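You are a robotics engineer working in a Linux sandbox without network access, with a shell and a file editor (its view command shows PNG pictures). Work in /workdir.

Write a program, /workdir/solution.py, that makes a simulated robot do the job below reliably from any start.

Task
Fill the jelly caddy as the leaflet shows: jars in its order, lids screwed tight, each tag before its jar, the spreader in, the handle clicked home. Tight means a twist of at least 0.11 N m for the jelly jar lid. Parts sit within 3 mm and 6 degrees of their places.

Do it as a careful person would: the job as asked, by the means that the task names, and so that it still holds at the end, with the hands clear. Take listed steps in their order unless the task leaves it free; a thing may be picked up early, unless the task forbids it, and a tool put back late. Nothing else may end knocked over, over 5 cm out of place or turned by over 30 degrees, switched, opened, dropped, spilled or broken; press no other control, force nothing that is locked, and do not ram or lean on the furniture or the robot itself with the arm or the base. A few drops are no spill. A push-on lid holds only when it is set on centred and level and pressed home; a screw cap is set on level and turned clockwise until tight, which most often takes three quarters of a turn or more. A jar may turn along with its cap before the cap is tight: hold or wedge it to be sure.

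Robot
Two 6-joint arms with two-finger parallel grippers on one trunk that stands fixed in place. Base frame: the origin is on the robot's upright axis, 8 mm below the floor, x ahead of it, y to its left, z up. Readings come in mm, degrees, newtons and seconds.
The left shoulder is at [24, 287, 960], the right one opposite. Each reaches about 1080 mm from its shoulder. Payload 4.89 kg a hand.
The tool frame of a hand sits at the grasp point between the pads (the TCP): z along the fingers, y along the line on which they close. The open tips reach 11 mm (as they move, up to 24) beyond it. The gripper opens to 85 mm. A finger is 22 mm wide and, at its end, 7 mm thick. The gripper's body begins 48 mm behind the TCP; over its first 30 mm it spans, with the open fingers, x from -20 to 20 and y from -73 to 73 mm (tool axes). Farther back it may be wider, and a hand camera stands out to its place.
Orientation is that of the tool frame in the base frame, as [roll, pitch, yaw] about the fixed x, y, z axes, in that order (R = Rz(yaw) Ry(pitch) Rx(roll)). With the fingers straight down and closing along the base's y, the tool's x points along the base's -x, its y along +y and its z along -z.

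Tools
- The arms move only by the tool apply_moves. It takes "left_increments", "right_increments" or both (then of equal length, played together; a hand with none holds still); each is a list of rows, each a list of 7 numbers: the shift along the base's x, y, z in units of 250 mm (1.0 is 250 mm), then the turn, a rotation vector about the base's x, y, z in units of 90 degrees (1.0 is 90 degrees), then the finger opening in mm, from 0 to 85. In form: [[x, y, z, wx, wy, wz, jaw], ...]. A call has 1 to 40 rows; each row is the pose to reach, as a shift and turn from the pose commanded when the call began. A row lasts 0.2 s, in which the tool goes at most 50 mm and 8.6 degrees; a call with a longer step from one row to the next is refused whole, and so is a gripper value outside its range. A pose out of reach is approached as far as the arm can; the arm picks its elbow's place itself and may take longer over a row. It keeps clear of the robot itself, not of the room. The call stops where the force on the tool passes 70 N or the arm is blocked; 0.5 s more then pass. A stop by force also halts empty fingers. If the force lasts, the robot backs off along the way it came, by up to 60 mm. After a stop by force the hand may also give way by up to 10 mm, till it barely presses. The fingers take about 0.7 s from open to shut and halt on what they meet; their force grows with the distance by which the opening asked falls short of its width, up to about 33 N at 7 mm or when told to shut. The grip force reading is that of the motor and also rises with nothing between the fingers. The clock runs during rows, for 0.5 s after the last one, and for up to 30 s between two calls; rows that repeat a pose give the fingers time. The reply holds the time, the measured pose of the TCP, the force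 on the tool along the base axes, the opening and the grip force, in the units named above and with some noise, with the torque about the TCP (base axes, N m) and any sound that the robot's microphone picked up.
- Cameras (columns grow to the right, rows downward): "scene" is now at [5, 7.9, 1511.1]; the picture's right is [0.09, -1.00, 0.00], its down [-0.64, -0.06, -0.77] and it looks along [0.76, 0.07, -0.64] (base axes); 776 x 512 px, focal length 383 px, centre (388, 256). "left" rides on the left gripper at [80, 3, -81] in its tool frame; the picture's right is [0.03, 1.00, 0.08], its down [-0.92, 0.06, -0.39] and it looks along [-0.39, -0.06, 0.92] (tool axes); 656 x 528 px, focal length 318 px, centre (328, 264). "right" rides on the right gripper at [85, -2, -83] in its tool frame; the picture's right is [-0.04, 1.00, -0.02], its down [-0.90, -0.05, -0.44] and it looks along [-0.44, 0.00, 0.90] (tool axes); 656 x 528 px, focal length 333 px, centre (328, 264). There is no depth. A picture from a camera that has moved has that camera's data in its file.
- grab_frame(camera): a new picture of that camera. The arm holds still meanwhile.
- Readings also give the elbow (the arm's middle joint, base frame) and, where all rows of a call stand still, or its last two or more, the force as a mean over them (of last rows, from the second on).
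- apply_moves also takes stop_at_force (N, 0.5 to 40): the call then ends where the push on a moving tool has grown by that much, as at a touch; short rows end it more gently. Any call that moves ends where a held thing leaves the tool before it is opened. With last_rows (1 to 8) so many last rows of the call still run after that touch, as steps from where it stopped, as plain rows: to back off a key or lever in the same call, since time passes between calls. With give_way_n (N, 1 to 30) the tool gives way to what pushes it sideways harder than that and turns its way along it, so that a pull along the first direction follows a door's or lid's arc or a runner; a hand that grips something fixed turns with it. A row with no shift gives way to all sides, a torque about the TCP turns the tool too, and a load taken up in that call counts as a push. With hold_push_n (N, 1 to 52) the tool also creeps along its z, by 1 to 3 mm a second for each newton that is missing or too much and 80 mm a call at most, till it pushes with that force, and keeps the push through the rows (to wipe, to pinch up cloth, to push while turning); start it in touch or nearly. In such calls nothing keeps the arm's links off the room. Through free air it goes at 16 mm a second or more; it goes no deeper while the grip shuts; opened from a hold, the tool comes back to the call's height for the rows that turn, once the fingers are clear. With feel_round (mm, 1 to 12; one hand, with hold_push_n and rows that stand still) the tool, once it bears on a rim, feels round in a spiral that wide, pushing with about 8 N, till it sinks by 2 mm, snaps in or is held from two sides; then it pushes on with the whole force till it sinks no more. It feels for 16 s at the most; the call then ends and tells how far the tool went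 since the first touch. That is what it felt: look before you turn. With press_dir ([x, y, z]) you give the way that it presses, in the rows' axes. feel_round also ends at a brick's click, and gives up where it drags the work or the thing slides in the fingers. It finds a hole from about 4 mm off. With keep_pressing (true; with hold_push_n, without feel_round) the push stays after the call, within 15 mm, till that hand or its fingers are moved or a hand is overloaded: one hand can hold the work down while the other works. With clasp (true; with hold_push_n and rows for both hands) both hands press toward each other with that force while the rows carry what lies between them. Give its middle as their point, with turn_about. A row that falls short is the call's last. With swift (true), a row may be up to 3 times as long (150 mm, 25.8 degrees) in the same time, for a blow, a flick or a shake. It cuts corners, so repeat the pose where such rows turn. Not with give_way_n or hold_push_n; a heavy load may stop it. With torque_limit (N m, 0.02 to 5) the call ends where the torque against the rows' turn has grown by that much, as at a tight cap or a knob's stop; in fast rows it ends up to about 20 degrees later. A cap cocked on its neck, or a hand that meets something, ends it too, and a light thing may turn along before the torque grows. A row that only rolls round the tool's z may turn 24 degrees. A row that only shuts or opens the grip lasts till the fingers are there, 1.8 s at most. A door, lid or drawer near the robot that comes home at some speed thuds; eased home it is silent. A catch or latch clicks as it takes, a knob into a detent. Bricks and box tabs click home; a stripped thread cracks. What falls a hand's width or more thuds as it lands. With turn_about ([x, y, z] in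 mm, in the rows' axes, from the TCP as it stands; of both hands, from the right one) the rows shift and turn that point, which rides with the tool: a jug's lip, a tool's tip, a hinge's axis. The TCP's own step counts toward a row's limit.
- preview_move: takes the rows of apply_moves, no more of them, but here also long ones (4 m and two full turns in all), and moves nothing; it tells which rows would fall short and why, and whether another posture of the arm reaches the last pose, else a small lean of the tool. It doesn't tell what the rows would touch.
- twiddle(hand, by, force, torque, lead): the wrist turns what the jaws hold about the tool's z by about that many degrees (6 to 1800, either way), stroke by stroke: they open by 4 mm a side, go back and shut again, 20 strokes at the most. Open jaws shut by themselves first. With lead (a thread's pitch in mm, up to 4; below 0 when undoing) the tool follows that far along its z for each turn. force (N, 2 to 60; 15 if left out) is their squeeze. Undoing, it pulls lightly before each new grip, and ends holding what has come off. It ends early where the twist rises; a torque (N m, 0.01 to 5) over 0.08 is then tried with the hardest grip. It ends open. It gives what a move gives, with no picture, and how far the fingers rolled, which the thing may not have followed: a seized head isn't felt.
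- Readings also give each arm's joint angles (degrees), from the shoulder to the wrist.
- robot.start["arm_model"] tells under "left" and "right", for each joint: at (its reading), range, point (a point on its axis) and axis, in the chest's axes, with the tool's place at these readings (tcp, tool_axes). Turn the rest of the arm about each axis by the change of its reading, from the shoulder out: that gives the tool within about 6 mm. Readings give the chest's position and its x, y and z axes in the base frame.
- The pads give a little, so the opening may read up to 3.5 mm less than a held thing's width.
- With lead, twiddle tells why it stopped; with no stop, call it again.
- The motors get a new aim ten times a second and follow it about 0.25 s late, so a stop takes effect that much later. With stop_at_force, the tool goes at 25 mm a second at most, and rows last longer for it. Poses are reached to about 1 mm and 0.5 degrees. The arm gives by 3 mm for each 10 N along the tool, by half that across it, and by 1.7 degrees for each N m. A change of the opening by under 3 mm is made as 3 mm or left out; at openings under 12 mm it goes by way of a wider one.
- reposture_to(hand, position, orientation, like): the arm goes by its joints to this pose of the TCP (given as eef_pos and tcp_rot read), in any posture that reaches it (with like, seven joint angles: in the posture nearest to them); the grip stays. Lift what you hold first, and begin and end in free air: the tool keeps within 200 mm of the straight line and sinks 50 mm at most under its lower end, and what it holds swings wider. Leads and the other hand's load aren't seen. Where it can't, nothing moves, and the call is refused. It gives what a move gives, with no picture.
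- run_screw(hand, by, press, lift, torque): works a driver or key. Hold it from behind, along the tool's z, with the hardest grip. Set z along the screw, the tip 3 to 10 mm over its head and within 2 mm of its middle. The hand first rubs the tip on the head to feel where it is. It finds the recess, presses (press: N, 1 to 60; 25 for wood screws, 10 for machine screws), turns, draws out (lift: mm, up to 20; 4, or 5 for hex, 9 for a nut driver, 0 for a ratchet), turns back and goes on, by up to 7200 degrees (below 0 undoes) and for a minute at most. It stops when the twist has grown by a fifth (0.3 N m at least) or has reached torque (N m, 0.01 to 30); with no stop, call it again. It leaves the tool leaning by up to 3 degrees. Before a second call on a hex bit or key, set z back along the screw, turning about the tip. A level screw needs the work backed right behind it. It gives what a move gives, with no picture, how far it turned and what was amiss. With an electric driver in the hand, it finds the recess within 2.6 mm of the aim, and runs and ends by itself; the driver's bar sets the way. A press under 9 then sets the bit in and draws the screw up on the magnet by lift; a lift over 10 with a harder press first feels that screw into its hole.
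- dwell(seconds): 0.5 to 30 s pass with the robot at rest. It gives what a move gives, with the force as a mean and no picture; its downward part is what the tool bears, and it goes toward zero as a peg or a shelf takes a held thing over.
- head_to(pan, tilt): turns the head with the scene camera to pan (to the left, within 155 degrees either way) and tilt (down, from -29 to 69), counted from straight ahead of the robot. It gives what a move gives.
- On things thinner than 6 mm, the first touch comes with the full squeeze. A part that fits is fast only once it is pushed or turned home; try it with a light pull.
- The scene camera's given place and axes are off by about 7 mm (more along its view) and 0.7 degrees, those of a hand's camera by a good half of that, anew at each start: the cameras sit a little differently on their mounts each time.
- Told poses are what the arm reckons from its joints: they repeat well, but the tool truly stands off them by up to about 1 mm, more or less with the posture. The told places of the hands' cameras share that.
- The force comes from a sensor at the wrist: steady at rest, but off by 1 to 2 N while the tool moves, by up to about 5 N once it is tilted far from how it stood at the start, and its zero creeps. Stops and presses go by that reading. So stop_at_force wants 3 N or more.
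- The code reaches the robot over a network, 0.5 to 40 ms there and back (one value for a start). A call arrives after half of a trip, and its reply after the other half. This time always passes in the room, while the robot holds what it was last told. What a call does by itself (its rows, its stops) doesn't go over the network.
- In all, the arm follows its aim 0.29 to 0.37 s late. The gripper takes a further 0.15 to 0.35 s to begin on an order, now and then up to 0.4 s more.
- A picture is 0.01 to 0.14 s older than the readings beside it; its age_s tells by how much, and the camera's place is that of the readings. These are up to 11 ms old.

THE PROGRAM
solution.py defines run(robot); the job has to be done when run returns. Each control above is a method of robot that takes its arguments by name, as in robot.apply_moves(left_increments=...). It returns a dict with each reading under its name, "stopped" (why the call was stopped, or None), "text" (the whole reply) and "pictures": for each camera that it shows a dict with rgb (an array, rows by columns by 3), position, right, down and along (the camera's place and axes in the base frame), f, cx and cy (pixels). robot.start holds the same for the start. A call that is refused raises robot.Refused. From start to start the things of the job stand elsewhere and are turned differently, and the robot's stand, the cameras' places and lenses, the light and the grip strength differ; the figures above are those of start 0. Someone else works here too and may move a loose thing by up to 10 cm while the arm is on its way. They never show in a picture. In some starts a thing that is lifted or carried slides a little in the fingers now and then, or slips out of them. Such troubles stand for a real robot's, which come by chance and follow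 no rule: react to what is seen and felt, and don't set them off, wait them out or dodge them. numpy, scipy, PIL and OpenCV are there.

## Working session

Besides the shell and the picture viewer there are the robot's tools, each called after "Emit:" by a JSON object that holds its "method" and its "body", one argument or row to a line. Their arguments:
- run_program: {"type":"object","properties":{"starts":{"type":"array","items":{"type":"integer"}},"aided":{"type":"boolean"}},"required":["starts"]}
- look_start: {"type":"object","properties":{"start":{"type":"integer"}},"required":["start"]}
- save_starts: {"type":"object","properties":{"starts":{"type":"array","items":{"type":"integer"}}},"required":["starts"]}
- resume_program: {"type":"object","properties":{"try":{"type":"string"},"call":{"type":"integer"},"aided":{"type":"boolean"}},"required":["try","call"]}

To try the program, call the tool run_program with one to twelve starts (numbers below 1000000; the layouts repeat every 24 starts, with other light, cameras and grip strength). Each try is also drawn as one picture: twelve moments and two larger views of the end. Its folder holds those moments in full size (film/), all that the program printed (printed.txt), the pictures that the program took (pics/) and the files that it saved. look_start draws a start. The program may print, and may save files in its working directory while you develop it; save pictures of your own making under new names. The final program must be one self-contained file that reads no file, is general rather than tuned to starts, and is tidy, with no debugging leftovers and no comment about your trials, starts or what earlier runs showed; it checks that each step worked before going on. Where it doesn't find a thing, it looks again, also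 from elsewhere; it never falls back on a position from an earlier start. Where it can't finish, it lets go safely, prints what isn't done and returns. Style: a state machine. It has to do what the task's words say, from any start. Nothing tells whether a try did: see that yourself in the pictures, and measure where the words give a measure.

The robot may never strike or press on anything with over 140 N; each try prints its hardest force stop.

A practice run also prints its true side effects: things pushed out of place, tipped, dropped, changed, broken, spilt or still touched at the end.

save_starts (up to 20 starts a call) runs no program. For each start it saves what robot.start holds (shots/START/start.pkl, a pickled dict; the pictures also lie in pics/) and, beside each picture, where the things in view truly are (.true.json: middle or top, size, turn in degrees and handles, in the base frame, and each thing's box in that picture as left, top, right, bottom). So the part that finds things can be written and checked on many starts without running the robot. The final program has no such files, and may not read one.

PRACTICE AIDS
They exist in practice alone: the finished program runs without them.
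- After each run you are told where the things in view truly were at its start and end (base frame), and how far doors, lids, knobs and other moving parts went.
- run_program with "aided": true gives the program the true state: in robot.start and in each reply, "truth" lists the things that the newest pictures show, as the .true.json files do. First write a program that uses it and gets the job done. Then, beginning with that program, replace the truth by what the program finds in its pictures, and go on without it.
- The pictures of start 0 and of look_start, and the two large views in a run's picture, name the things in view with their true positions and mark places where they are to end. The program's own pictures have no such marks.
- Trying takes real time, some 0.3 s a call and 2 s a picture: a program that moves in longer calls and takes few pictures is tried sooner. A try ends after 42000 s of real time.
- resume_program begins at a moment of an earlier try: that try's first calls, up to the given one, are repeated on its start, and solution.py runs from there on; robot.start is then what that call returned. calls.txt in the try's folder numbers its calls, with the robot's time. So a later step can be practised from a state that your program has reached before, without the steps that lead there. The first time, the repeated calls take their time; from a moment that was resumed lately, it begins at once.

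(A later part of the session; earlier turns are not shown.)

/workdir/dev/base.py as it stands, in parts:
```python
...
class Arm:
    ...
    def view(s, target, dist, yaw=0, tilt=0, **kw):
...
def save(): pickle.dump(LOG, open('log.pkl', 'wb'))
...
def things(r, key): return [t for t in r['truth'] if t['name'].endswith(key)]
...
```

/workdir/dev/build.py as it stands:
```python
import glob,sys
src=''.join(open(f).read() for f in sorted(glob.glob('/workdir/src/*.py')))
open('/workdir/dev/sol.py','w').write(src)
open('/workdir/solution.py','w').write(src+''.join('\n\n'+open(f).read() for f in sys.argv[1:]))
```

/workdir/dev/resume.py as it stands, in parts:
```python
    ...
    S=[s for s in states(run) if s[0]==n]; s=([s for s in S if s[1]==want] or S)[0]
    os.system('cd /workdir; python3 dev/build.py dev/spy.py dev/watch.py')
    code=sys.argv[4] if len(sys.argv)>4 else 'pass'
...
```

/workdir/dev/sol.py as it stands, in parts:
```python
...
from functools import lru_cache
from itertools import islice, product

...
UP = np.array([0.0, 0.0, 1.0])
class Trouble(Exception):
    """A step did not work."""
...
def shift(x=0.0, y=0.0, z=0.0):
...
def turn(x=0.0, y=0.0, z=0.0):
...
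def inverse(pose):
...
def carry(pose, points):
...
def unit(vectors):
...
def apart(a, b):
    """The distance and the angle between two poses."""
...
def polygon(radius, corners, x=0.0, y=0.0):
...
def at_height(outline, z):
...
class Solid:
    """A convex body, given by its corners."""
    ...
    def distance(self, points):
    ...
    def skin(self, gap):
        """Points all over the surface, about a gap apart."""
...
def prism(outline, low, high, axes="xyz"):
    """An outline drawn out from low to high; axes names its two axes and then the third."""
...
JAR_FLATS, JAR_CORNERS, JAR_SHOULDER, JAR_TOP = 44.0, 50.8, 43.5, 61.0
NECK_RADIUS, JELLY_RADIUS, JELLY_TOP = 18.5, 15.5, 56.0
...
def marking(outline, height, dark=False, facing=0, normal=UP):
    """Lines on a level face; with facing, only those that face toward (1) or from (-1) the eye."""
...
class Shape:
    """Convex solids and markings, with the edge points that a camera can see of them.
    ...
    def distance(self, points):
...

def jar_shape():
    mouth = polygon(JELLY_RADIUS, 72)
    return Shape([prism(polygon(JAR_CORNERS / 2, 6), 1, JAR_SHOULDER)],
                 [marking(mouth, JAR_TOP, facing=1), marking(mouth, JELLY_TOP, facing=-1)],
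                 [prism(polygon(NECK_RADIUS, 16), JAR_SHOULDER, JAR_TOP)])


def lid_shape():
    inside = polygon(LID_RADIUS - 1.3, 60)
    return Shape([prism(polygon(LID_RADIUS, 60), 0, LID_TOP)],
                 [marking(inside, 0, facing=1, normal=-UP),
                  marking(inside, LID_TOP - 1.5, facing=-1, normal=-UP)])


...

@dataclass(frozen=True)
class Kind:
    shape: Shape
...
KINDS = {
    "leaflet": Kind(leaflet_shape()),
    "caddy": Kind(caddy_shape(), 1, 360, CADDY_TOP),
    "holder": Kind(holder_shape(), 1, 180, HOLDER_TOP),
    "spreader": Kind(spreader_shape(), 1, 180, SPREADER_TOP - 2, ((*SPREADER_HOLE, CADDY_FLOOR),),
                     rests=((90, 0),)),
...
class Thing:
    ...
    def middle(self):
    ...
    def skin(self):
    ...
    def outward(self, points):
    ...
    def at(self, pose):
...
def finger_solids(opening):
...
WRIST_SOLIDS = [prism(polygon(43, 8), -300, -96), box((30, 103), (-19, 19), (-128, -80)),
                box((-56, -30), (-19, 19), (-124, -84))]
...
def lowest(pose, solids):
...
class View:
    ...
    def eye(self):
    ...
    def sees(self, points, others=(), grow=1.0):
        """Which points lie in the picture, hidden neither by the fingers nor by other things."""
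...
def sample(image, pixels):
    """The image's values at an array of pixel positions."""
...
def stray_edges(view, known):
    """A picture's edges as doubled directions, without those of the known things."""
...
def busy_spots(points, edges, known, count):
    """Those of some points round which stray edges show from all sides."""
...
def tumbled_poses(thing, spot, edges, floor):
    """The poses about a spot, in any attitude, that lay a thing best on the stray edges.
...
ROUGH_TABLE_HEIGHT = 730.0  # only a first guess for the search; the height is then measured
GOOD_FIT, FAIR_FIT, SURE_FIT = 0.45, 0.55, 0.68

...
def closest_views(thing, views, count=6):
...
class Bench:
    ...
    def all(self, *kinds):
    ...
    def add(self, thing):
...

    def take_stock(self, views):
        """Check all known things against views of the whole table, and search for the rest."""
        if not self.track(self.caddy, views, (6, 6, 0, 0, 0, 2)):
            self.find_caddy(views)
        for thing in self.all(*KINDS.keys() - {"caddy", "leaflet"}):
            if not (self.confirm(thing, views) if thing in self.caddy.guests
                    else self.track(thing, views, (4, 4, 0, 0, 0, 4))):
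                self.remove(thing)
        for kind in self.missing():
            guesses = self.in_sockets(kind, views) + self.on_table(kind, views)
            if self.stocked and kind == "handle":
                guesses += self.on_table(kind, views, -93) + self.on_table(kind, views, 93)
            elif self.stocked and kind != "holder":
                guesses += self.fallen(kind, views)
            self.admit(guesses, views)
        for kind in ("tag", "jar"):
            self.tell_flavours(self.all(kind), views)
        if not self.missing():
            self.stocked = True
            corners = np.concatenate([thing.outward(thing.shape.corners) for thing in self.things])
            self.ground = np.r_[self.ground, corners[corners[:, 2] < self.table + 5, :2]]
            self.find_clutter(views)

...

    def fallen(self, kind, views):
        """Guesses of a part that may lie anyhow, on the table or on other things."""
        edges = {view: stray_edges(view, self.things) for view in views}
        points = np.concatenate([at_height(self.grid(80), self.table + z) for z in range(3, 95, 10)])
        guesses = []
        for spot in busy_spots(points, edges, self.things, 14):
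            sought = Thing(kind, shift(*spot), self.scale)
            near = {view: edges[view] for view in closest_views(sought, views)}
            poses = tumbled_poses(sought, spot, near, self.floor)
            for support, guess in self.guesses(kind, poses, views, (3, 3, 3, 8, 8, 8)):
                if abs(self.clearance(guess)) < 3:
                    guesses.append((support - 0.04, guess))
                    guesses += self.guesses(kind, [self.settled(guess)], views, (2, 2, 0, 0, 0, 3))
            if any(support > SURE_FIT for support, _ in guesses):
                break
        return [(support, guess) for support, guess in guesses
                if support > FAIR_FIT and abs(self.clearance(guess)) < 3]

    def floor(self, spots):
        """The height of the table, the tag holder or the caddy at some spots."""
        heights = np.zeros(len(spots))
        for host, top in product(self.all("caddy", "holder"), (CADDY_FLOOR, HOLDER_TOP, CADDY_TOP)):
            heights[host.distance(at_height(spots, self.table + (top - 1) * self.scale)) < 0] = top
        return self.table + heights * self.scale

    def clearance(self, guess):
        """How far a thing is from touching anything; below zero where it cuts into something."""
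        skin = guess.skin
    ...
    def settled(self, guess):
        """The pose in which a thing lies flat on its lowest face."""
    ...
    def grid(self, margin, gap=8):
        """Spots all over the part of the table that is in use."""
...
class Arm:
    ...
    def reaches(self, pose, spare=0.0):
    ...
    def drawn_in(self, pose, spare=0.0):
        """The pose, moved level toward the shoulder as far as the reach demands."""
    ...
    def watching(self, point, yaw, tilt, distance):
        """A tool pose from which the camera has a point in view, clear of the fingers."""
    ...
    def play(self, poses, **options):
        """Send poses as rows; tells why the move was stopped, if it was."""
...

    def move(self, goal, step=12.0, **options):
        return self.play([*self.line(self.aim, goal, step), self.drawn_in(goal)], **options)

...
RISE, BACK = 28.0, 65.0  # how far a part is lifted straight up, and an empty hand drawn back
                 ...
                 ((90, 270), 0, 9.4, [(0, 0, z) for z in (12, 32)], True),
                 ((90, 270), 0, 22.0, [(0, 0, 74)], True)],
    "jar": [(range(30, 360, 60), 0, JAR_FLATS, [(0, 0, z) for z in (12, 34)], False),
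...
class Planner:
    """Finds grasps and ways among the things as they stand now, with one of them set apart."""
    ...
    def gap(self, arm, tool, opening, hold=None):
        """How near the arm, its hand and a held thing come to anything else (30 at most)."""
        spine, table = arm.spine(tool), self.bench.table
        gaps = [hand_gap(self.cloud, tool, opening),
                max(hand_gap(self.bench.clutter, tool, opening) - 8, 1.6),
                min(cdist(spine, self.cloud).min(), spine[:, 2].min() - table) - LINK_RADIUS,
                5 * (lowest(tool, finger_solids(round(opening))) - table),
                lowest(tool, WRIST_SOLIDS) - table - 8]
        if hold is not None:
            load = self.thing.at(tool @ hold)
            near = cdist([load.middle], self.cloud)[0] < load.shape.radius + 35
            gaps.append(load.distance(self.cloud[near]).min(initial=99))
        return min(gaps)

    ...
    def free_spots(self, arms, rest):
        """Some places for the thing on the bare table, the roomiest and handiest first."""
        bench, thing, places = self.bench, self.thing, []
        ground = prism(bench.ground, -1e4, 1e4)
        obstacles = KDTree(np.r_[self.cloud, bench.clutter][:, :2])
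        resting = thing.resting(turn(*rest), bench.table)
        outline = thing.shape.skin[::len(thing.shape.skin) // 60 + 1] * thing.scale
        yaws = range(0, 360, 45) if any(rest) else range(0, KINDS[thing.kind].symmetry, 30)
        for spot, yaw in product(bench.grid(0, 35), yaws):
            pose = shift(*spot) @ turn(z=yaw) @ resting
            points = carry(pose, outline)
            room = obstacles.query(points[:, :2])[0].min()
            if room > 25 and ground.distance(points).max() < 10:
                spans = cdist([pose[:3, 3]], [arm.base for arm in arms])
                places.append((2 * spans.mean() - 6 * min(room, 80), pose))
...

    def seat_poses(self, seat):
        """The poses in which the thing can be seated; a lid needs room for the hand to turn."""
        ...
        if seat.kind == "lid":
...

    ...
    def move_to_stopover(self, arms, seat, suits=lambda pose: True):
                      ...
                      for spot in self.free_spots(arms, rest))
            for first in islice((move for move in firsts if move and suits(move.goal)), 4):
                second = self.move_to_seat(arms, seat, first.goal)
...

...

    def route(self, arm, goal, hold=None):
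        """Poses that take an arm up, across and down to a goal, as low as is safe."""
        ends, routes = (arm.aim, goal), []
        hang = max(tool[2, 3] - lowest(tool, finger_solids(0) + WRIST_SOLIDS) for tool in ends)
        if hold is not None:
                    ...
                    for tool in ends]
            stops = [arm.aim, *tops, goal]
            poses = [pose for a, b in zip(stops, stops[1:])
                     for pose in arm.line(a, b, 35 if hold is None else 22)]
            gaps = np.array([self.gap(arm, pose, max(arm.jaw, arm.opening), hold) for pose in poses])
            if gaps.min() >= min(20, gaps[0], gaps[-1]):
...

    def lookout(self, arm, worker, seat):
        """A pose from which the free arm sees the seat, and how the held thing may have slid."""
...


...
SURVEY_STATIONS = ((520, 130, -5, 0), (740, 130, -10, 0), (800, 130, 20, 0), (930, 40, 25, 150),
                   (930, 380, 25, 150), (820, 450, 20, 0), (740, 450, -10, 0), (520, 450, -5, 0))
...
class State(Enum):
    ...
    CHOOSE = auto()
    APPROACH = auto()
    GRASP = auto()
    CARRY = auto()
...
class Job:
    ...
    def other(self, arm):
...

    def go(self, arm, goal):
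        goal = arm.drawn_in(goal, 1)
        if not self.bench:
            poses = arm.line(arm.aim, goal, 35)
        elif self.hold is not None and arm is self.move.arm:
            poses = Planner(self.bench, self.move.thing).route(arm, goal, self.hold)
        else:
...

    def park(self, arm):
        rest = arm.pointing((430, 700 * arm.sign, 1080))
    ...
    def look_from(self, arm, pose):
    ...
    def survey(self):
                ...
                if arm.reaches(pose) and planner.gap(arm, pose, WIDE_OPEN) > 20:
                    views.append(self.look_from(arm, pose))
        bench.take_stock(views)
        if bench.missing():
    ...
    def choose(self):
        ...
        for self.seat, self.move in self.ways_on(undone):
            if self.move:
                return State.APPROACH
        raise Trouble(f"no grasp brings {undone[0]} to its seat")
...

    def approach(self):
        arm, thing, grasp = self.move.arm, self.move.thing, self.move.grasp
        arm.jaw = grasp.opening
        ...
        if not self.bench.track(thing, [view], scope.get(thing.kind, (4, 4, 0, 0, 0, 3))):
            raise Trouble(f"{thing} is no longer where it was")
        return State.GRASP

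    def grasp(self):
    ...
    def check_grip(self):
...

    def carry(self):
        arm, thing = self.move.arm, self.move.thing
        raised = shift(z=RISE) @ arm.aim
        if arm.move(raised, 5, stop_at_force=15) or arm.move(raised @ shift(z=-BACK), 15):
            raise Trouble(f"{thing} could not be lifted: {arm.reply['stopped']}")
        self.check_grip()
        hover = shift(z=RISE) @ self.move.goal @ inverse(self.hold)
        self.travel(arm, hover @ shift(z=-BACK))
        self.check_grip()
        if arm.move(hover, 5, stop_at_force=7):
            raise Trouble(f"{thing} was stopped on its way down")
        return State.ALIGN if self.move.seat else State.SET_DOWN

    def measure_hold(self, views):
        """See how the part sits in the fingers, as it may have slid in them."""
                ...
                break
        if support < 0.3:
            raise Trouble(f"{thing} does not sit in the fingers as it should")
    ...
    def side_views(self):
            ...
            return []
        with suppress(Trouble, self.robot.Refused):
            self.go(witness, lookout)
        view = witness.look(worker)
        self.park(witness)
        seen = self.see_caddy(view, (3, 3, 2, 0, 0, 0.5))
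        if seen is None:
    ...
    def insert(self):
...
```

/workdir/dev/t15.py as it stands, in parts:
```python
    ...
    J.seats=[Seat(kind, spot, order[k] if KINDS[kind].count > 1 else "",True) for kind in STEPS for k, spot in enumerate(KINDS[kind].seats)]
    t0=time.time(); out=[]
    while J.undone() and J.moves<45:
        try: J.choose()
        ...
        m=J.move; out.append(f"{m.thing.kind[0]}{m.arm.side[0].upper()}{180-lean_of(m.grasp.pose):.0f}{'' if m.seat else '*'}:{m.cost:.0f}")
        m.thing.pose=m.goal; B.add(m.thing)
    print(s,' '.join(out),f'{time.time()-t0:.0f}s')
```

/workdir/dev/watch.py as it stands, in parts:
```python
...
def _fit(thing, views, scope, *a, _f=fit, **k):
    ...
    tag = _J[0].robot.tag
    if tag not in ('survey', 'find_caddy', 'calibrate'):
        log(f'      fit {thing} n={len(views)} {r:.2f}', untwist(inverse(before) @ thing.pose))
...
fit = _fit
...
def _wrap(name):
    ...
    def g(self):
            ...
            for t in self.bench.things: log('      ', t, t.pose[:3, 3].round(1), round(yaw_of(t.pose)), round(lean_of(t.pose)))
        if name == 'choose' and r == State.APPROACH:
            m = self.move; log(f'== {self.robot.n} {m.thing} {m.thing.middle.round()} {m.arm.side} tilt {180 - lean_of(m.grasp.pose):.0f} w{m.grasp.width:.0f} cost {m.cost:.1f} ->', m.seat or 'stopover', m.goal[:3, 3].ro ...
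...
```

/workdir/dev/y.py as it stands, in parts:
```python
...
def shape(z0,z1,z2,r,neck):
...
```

```bash
cd /workdir && cat > /tmp/e.py <<'E'
import sys; sys.path.insert(0,'dev'); from ed import *
sub('10',"from itertools import","from heapq import heappop, heappush\nfrom itertools import")
between('20','def jar_shape','def lid_shape','''def jar_shape():
    mouth, wall = polygon(JELLY_RADIUS, 72), polygon(JAR_CORNERS / 2, 6)
    return Shape([Solid(np.r_[at_height(wall, 3), at_height(wall, 41), at_height(0.75 * wall, 47)])],
                 [marking(mouth, JAR_TOP, facing=1), marking(mouth, JELLY_TOP, facing=-1)],
                 [prism(0.9 * wall, 0, 3), prism(polygon(NECK_RADIUS, 16), JAR_SHOULDER, JAR_TOP)])


''')
between('45','    def fallen(','    def floor(','''    def fallen(self, kind, views):
        """Guesses of a part that may lie anyhow, on the table or on other things."""
        edges = {view: stray_edges(view, self.things) for view in views}
        spots = self.grid(80)
        spots = spots[cdist(spots, [view.eye[:2] for view in views]).min(axis=1) < 190]
        points = np.concatenate([at_height(spots, self.table + z) for z in range(3, 95, 10)])
        guesses = []
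        for spot in busy_spots(points, edges, self.things, 14):
            sought = Thing(kind, shift(*spot), self.scale)
            near = {view: edges[view] for view in closest_views(sought, views)}
            poses = tumbled_poses(sought, spot, near, self.floor)
            askew = self.guesses(kind, poses, views, (3, 3, 3, 8, 8, 8))
            poses = [self.settled(guess) for _, guess in askew]
            level = self.guesses(kind, poses, views, (3, 3, 0, 0, 0, 4))
            guesses += [(support - doubt - self.misfit(guess), guess)
                        for doubt, group in ((0.04, askew), (0, level)) for support, guess in group]
            if any(support > SURE_FIT for support, _ in guesses):
                break
        least = GOOD_FIT if kind == "jar" else FAIR_FIT
        return [(support, guess) for support, guess in guesses if support > least]

    def misfit(self, guess):
        """What speaks against a thing that floats, or cuts into another."""
        clearance = self.clearance(guess)
        return max(0.0, 0.1 * (clearance - 2.5), 0.012 * (-2 - clearance))

''')
sub('45','''    def take_stock(self, views):''','''    def check(self, view):
        """Make sure that the loose things of which there is a good view are still in place."""
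        for thing in self.all("caddy", "holder", "handle", "jar", "lid"):
            others = [other for other in self.things if other is not thing]
            if (thing not in self.caddy.guests and np.linalg.norm(view.eye - thing.middle) < 520
                    and view.sees(thing.skin, others).mean() > 0.8
                    and fit(thing.at(thing.pose), [view], (4, 4, 2, 0, 0, 1), others) < POOR_FIT):
                raise Trouble(f"{thing} is no longer where it was")

    def take_stock(self, views):''')
sub('45','GOOD_FIT, FAIR_FIT, SURE_FIT = 0.45, 0.55, 0.68','POOR_FIT, GOOD_FIT, FAIR_FIT, SURE_FIT = 0.3, 0.45, 0.55, 0.68')
sub('45','FAIR_FIT','FINE_FIT')
sub('70','if support < 0.3:','if support < POOR_FIT:')
sub('60','((90, 270), 0, 22.0, [(0, 0, 74)], True)]','((90, 270), 0, 22.0, [(0, 0, z) for z in (70, 79)], True)]')
sub('60','''            load = self.thing.at(tool @ hold)
            near = cdist([load.middle], self.cloud)[0] < load.shape.radius + 35
            gaps.append(load.distance(self.cloud[near]).min(initial=99))
''','''            load = self.thing.at(tool @ hold)
            gaps += [load_gap(self.cloud, load), max(load_gap(self.bench.clutter, load), 1.6)]
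''')
sub('60','''@dataclass
class Move:''','''def load_gap(cloud, load):
    near = cdist([load.middle], cloud)[0] < load.shape.radius + 35
    return load.distance(cloud[near]).min(initial=30)


@dataclass
class Move:''')
between('60','        yaws = range(0, 360, 45) if any(rest)','    def seat_poses','''        for yaw in range(0, 360, 45) if any(rest) else range(0, KINDS[thing.kind].symmetry, 30):
            spots = []
            for spot in bench.grid(0, 35):
                pose = shift(*spot) @ turn(z=yaw) @ resting
                points = carry(pose, outline)
                room = obstacles.query(points[:, :2])[0].min()
                if room > 25 and ground.distance(points).max() < 10:
                    spans = cdist([pose[:3, 3]], [arm.base for arm in arms])
                    spots.append((2 * spans.mean() - 6 * min(room, 80), pose))
            spots.sort(key=lambda spot: spot[0])
            places += [(rank, cost, pose) for rank, (cost, pose) in enumerate(spots[::3])]
        return [pose for *_, pose in sorted(places, key=lambda place: place[:2])[:80]]

''')
sub('60',"if move and suits(move.goal)), 4):","if move and suits(move.goal)), 8):")
sub('60','''    def lookout(self, arm, worker, seat):''','''    def low_route(self, arm, goal, hold):
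        """Poses that carry the thing round what is in the way, low over the bare table, where
        it takes least harm if it slips; None if there is no such way.

        The search runs over nodes: so many rows along the straight line, aside and up.
        """
        line, table = [arm.aim, *arm.line(arm.aim, goal, 20)], self.bench.table
        across = np.array([20 * unit(np.cross(UP, (goal - arm.aim)[:3, 3])), 12 * UP])
        ends = [(end[:3, 3], self.gap(arm, end, arm.opening, hold) - 0.5) for end in (arm.aim, goal)]
        ground, below = prism(self.bench.ground, -1e4, 1e4), KDTree(self.cloud[:, :2])

        def pose_at(node):
            return shift(*(node[1:] @ across)) @ line[node[0]]

        @lru_cache(maxsize=None)
        def hazard(node):
            load = self.thing.at(pose_at(node) @ hold)
            fall = load.outward(load.shape.corners)[:, 2].min() - table
            if not (16 < fall < 190 and abs(node[1]) < 8 and arm.reaches(pose_at(node))):
                return np.inf
            crowding = np.clip(2.5 - below.query(load.middle[:2])[0] / 20, 0, 1)
            overhang = np.clip(ground.distance(load.middle[None])[0] / 20, 0, 3)
            return 1 + (fall / 50) ** 2 + 2 * crowding + 2 * overhang

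        def rows_between(first, second):
            """The rows from one node to the next, more of them where room is scarce."""
            rows = arm.line(pose_at(first), pose_at(second), 11)
            for row in reversed(rows):
                gap = self.gap(arm, row, arm.opening, hold)
                if gap < min(12, *(room + np.linalg.norm(row[:3, 3] - end) / 8 for end, room in ends)):
                    return None
                if gap > 25:
                    return arm.line(pose_at(first), pose_at(second), 35)
            return rows

        start, finish = (0, 0, 0), (len(line) - 1, 0, 0)
        ways, queue = {}, [(0, 0, start, start)]
        while queue and finish not in ways:
            _, cost, node, parent = heappop(queue)
            rows = None if node in ways else rows_between(parent, node)
            if rows:
                ways[node] = ways.get(parent, []) + rows
                for onward in map(tuple, np.add(node, list(product((0, 1), *2 * [(-1, 0, 1)])))):
                    if onward[0] < len(line) and onward not in ways and np.isfinite(hazard(onward)):
                        total = cost + hazard(onward) * np.linalg.norm(np.subtract(onward, node))
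                        rest = 2 * np.linalg.norm(np.subtract(finish, onward))
                        heappush(queue, (total + rest, total, onward, node))
        return ways.get(finish)

    def lookout(self, arm, worker, seat):''')
between('70','    def carry(self):','    def measure_hold','''    def carry(self):
        arm, thing = self.move.arm, self.move.thing
        self.park(self.other(arm))
        if arm.move(shift(z=RISE) @ arm.aim, 5, stop_at_force=15):
            raise Trouble(f"{thing} could not be lifted: {arm.reply['stopped']}")
        self.check_grip()
        planner = Planner(self.bench, thing)
        hover = arm.drawn_in(shift(z=RISE) @ self.move.goal @ inverse(self.hold))
        arm.follow(planner.low_route(arm, hover, self.hold) or planner.route(arm, hover, self.hold))
        self.check_grip()
        return State.ALIGN if self.move.seat else State.SET_DOWN

''')
between('70','    def go(self','    def park(','''    def go(self, arm, goal):
        goal = arm.drawn_in(goal, 1)
        arm.follow(Planner(self.bench).route(arm, goal) if self.bench
                   else arm.line(arm.aim, goal, 35))

''')
sub('50','''    def move(self, goal, step=12.0''','''    def follow(self, poses):
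        stopped = self.play(poses)
        if stopped or apart(self.pose, poses[-1])[0] > 10:
            raise Trouble(f"the {self.side} arm did not arrive: {stopped or 'it fell short'}")

    def move(self, goal, step=12.0''')
sub('60','''        ends, routes = (arm.aim, goal), []
''','''        back = shift(z=0 if hold is None else -BACK)
        ends, routes = [arm.drawn_in(tool @ back) for tool in (arm.aim, goal)], []
''')
sub('60','''            stops = [arm.aim, *tops, goal]
            poses = [pose for a, b in zip(stops, stops[1:])
                     for pose in arm.line(a, b, 35 if hold is None else 22)]
''','''            stops = [arm.aim, ends[0], *tops, ends[1], goal]
            poses = [pose for a, b in zip(stops, stops[1:]) if max(apart(a, b)) > 0.1
                     for pose in arm.line(a, b, 35 if hold is None else 20)] + [goal]
''')
sub('70','''                    views.append(self.look_from(arm, pose))
        bench.take_stock''','''                    with suppress(Trouble, self.robot.Refused):
                        views.append(self.look_from(arm, pose))
        if len(views) < len(SURVEY_STATIONS):
            raise Trouble("the arms could not look over the table")
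        bench.take_stock''')
sub('70','''    def approach(self):
''','''    def overlook(self):
        """See that all still stands as known between the part and its goal."""
        move = self.move
        between = (move.thing.pose + move.goal)[:3, 3] / 2
        self.bench.check(self.look_from(move.arm, move.arm.watching(between, 0, 10, 380)))
        return State.APPROACH

    def approach(self):
''')
sub('70','''            raise Trouble(f"{thing} is no longer where it was")
        return State.GRASP''','''            raise Trouble(f"{thing} is no longer where it was")
        self.bench.check(view)
        return State.GRASP''')
sub('70','''            if self.move:
                return State.APPROACH''','''            if self.move:
                return State.OVERLOOK''')
sub('70',"    APPROACH = auto()\n","    OVERLOOK = auto()\n    APPROACH = auto()\n")
sub('dev/watch.py',"r == State.APPROACH","r == State.OVERLOOK")
sub('dev/watch.py',"    if tag not in ('survey', 'find_caddy', 'calibrate'):","    if tag not in ('survey', 'find_caddy', 'calibrate') and (tuple(scope) != (4, 4, 2, 0, 0, 1) or r < .45):")
sub('dev/t15.py',"        m.thing.pose=m.goal;","""        a=m.arm; a.aim=shift(z=RISE)@m.thing.pose@m.grasp.pose; a.opening=m.grasp.width; t1=time.time(); H=inverse(m.grasp.pose)
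        W=Planner(B,m.thing).low_route(a,shift(z=RISE)@m.goal@m.grasp.pose,H)
        f=[m.thing.at(w@H).skin[:,2].min()-B.table for w in W or []]
        out[-1]=out[-1].split(':')[0]+(f':{len(W)}/{max(f):.0f}' if W else ':NONE')+(f'/{time.time()-t1:.0f}s' if time.time()-t1>6 else '')
        if W: cv2.polylines(im,[np.int32([px(m.thing.at(w@H).middle) for w in W])],False,dict(tag=(255,0,0),jar=(0,150,0),lid=(0,0,255)).get(m.thing.kind,(200,0,200)))
        m.thing.pose=m.goal;""")
sub('dev/t15.py',"    t0=time.time(); out=[]\n","""    t0=time.time(); out=[]; im=np.full((270,520,3),255,np.uint8); px=lambda p:np.array([260-p[1]/2.5,(1150-p[0])/2.5])
    for p in Planner(B).cloud: cv2.circle(im,tuple(map(int,px(p))),1,(150,150,150),-1)
""")
open('dev/t15.py','a').write("    Image.fromarray(im).save(f'/workdir/v/s{s}.png')\n")
E
python3 /tmp/e.py; python3 dev/build.py; export OMP_NUM_THREADS=1 OPENBLAS_NUM_THREADS=1; (python3 dev/t15.py 24 7 > /tmp/a 2>&1 &  python3 dev/t15.py 1 11 > /tmp/b 2>&1; wait); cat /tmp/a /tmp/b; python3 dev/sheet.py v/a.png 2 1 0 v/s{24,7,1,11}.png
```

```text
Still running in the background as job /tmp/bash_jobs.1000/cce586115c41 (pid 5445).
```

View /workdir/v/a.png

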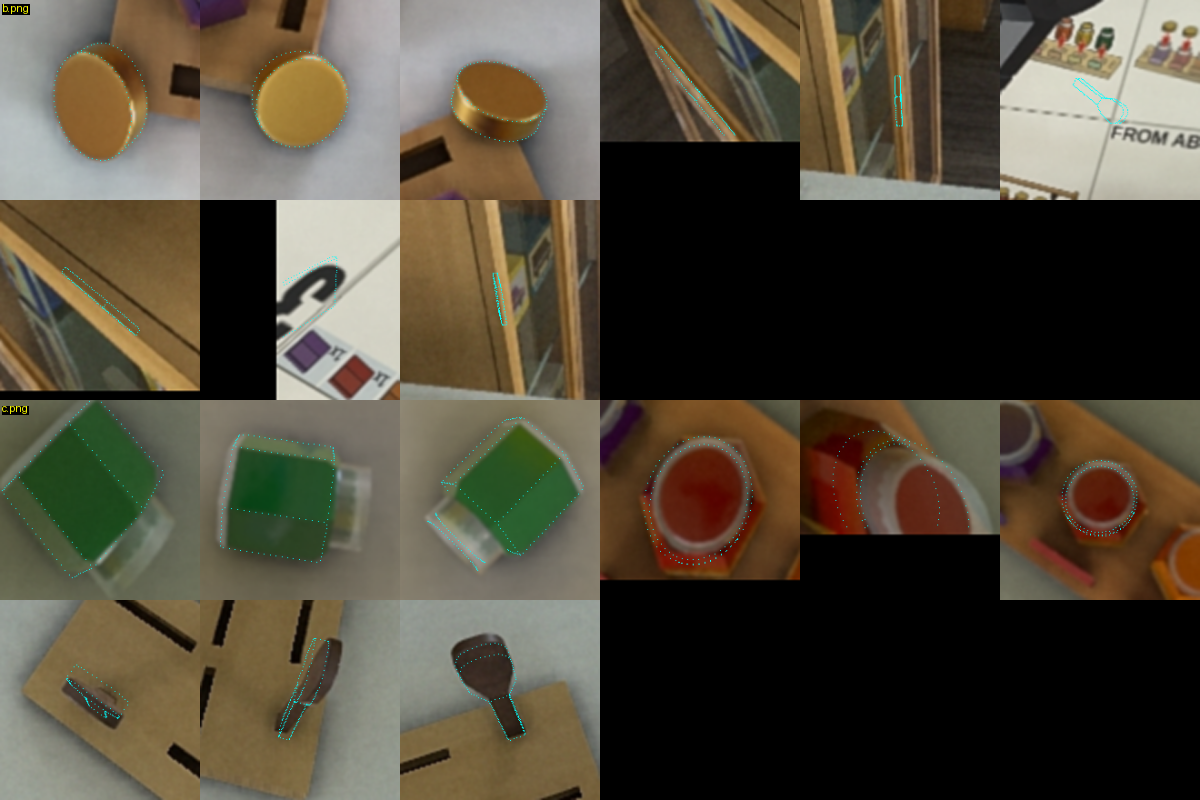

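```bash
kill -- -$(cat /tmp/bash_jobs.1000/cce586115c41/pid); cd /workdir && cat > /tmp/e.py <<'E'
import sys; sys.path.insert(0,'dev'); from ed import *
sub('10',"from heapq import heappop, heappush\n","")
between('60','    def route(self','    def lookout(','''    def through(self, arm, stops, hold=None):
        """The rows that lead through some stops, and the gap at each."""
        rows = [pose for a, b in zip(stops, stops[1:]) if max(apart(a, b)) > 0.1
                for pose in arm.line(a, b, 35 if hold is None else 22)] + stops[-1:]
        return rows, np.array([self.gap(arm, row, max(arm.jaw, arm.opening), hold) for row in rows])

    def route(self, arm, goal, hold=None):
        """Poses that take an arm up, across and down to a goal."""
        back, routes = shift(z=0 if hold is None else -BACK), []
        ends = [arm.drawn_in(tool @ back) for tool in (arm.aim, goal)]
        hang = max(tool[2, 3] - lowest(tool, finger_solids(0) + WRIST_SOLIDS) for tool in ends)
        if hold is not None:
            hang = max(tool[2, 3] - lowest(tool @ hold, self.thing.shape.solids) for tool in ends)
        base = self.bench.table + hang + (150 if hold is None else 75)
        for inward, extra in product((0, 90), (0, 35, 70, 130)):
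            tops = [arm.drawn_in(shift(-inward, 0, max(base + extra - tool[2, 3], 0)) @ tool)
                    for tool in ends]
            rows, gaps = self.through(arm, [arm.aim, ends[0], *tops, ends[1], goal], hold)
            if gaps.min() >= min(20, gaps[0] - 0.5, gaps[-1] - 0.5):
                return rows
            routes.append((np.exp(-gaps / 5).sum(), gaps.min(), rows))
        _, gap, rows = min(routes, key=lambda route: route[0])
        if gap < 0:
            raise Trouble("there is no free way for the hand")
        return rows

    def relief(self, margin):
        """A function that tells how high all things stand at some spots, grown by a margin."""
        cloud = np.r_[self.cloud, self.bench.clutter]
        corner = cloud[:, :2].min(axis=0) - 40
        cells = np.rint((cloud[:, :2] - corner) / 2).astype(int)
        heights = np.zeros(cells.max(axis=0) + 20, np.float32)
        np.maximum.at(heights, tuple(cells.T), cloud[:, 2] + margin)
        disc = cv2.getStructuringElement(cv2.MORPH_ELLIPSE, (margin + 1, margin + 1))
        heights = cv2.dilate(heights.T, disc)
        return lambda spots: sample(heights, (spots[..., :2] - corner) / 2)

    def low_route(self, arm, goal, hold):
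        """Poses that carry the thing round what is in the way and low over the bare table,
        where a fall does least harm; None if there is no such way."""
        line, load = [arm.aim, *arm.line(arm.aim, goal, 16)], self.thing.at(hold)
        asides = np.outer(range(-144, 145, 8), unit(np.cross(UP, (goal - arm.aim)[:3, 3])))
        hand = finger_solids(round(arm.opening)) + WRIST_SOLIDS
        body = np.concatenate([load.skin, *(solid.skin(9) for solid in hand)])
        reliefs = [self.relief(margin) for margin in (4, 8, 12, 14)]
        ground, others = prism(self.bench.ground, -1e4, 1e4), KDTree(self.cloud[:, :2])
        lifts, hazards = [], []
        for k, pose in enumerate(line):
            points, middles = carry(pose, body) + asides[:, None], carry(pose, load.middle) + asides
            height = carry(pose, load.skin)[:, 2].min() - self.bench.table
            relief = reliefs[min(k, len(line) - 1 - k, len(reliefs) - 1)]
            lifts.append(np.maximum((relief(points) - points[..., 2]).max(axis=1), 20 - height))
            crowding = np.clip(2.5 - others.query(middles[:, :2])[0] / 20, 0, 1)
            overhang = np.clip(ground.distance(middles) / 20, 0, 3)
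            beyond = [not arm.reaches(shift(*step) @ pose) for step in asides + np.outer(lifts[k], UP)]
            hazards.append(1 + ((height + lifts[k]) / 50) ** 2 + 2 * (crowding + overhang)
                           + 100 * np.array(beyond))
        lanes = cheapest_lanes(np.array(hazards))
        steps = np.arange(len(line))
        ramps = (np.array(lifts)[steps, lanes] - 10 * np.abs(steps - steps[:, None])).max(axis=1)
        stops = [shift(*step) @ pose for step, pose in zip(asides[lanes] + np.outer(ramps, UP), line)]
        rows, gaps = self.through(arm, [arm.aim, *stops, goal], hold)
        return rows if gaps.min() > 1.5 else None

''')
sub('60','''@dataclass
class Move:''','''def cheapest_lanes(tolls):
    """The cheapest way through rows of tolls, from the middle lane back to the middle lane."""
    lanes = np.arange(tolls.shape[1])
    changes, middle = np.abs(lanes - lanes[:, None]), len(lanes) // 2
    lengths = np.where(changes < 5, np.hypot(2, changes), np.inf)
    totals, choices = np.where(lanes == middle, 0, np.inf), []
    for row in tolls[1:]:
        options = totals + lengths * row[:, None]
        totals = options.min(axis=1)
        choices.append(options.argmin(axis=1))
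    way = [middle]
    for choice in reversed(choices):
        way.append(choice[way[-1]])
    return way[::-1]


@dataclass
class Move:''')
sub('dev/t15.py',">6 else",">2 else")
E
python3 /tmp/e.py; python3 dev/build.py; export OMP_NUM_THREADS=1 OPENBLAS_NUM_THREADS=1; (timeout 500 python3 dev/t15.py 24 7 > /tmp/a 2>&1 &  timeout 500 python3 dev/t15.py 1 11 > /tmp/b 2>&1; wait); cat /tmp/a /tmp/b; python3 dev/sheet.py v/a.png 2 1 0 v/s{24,7,1,11}.png
```

```text
(no output)
```

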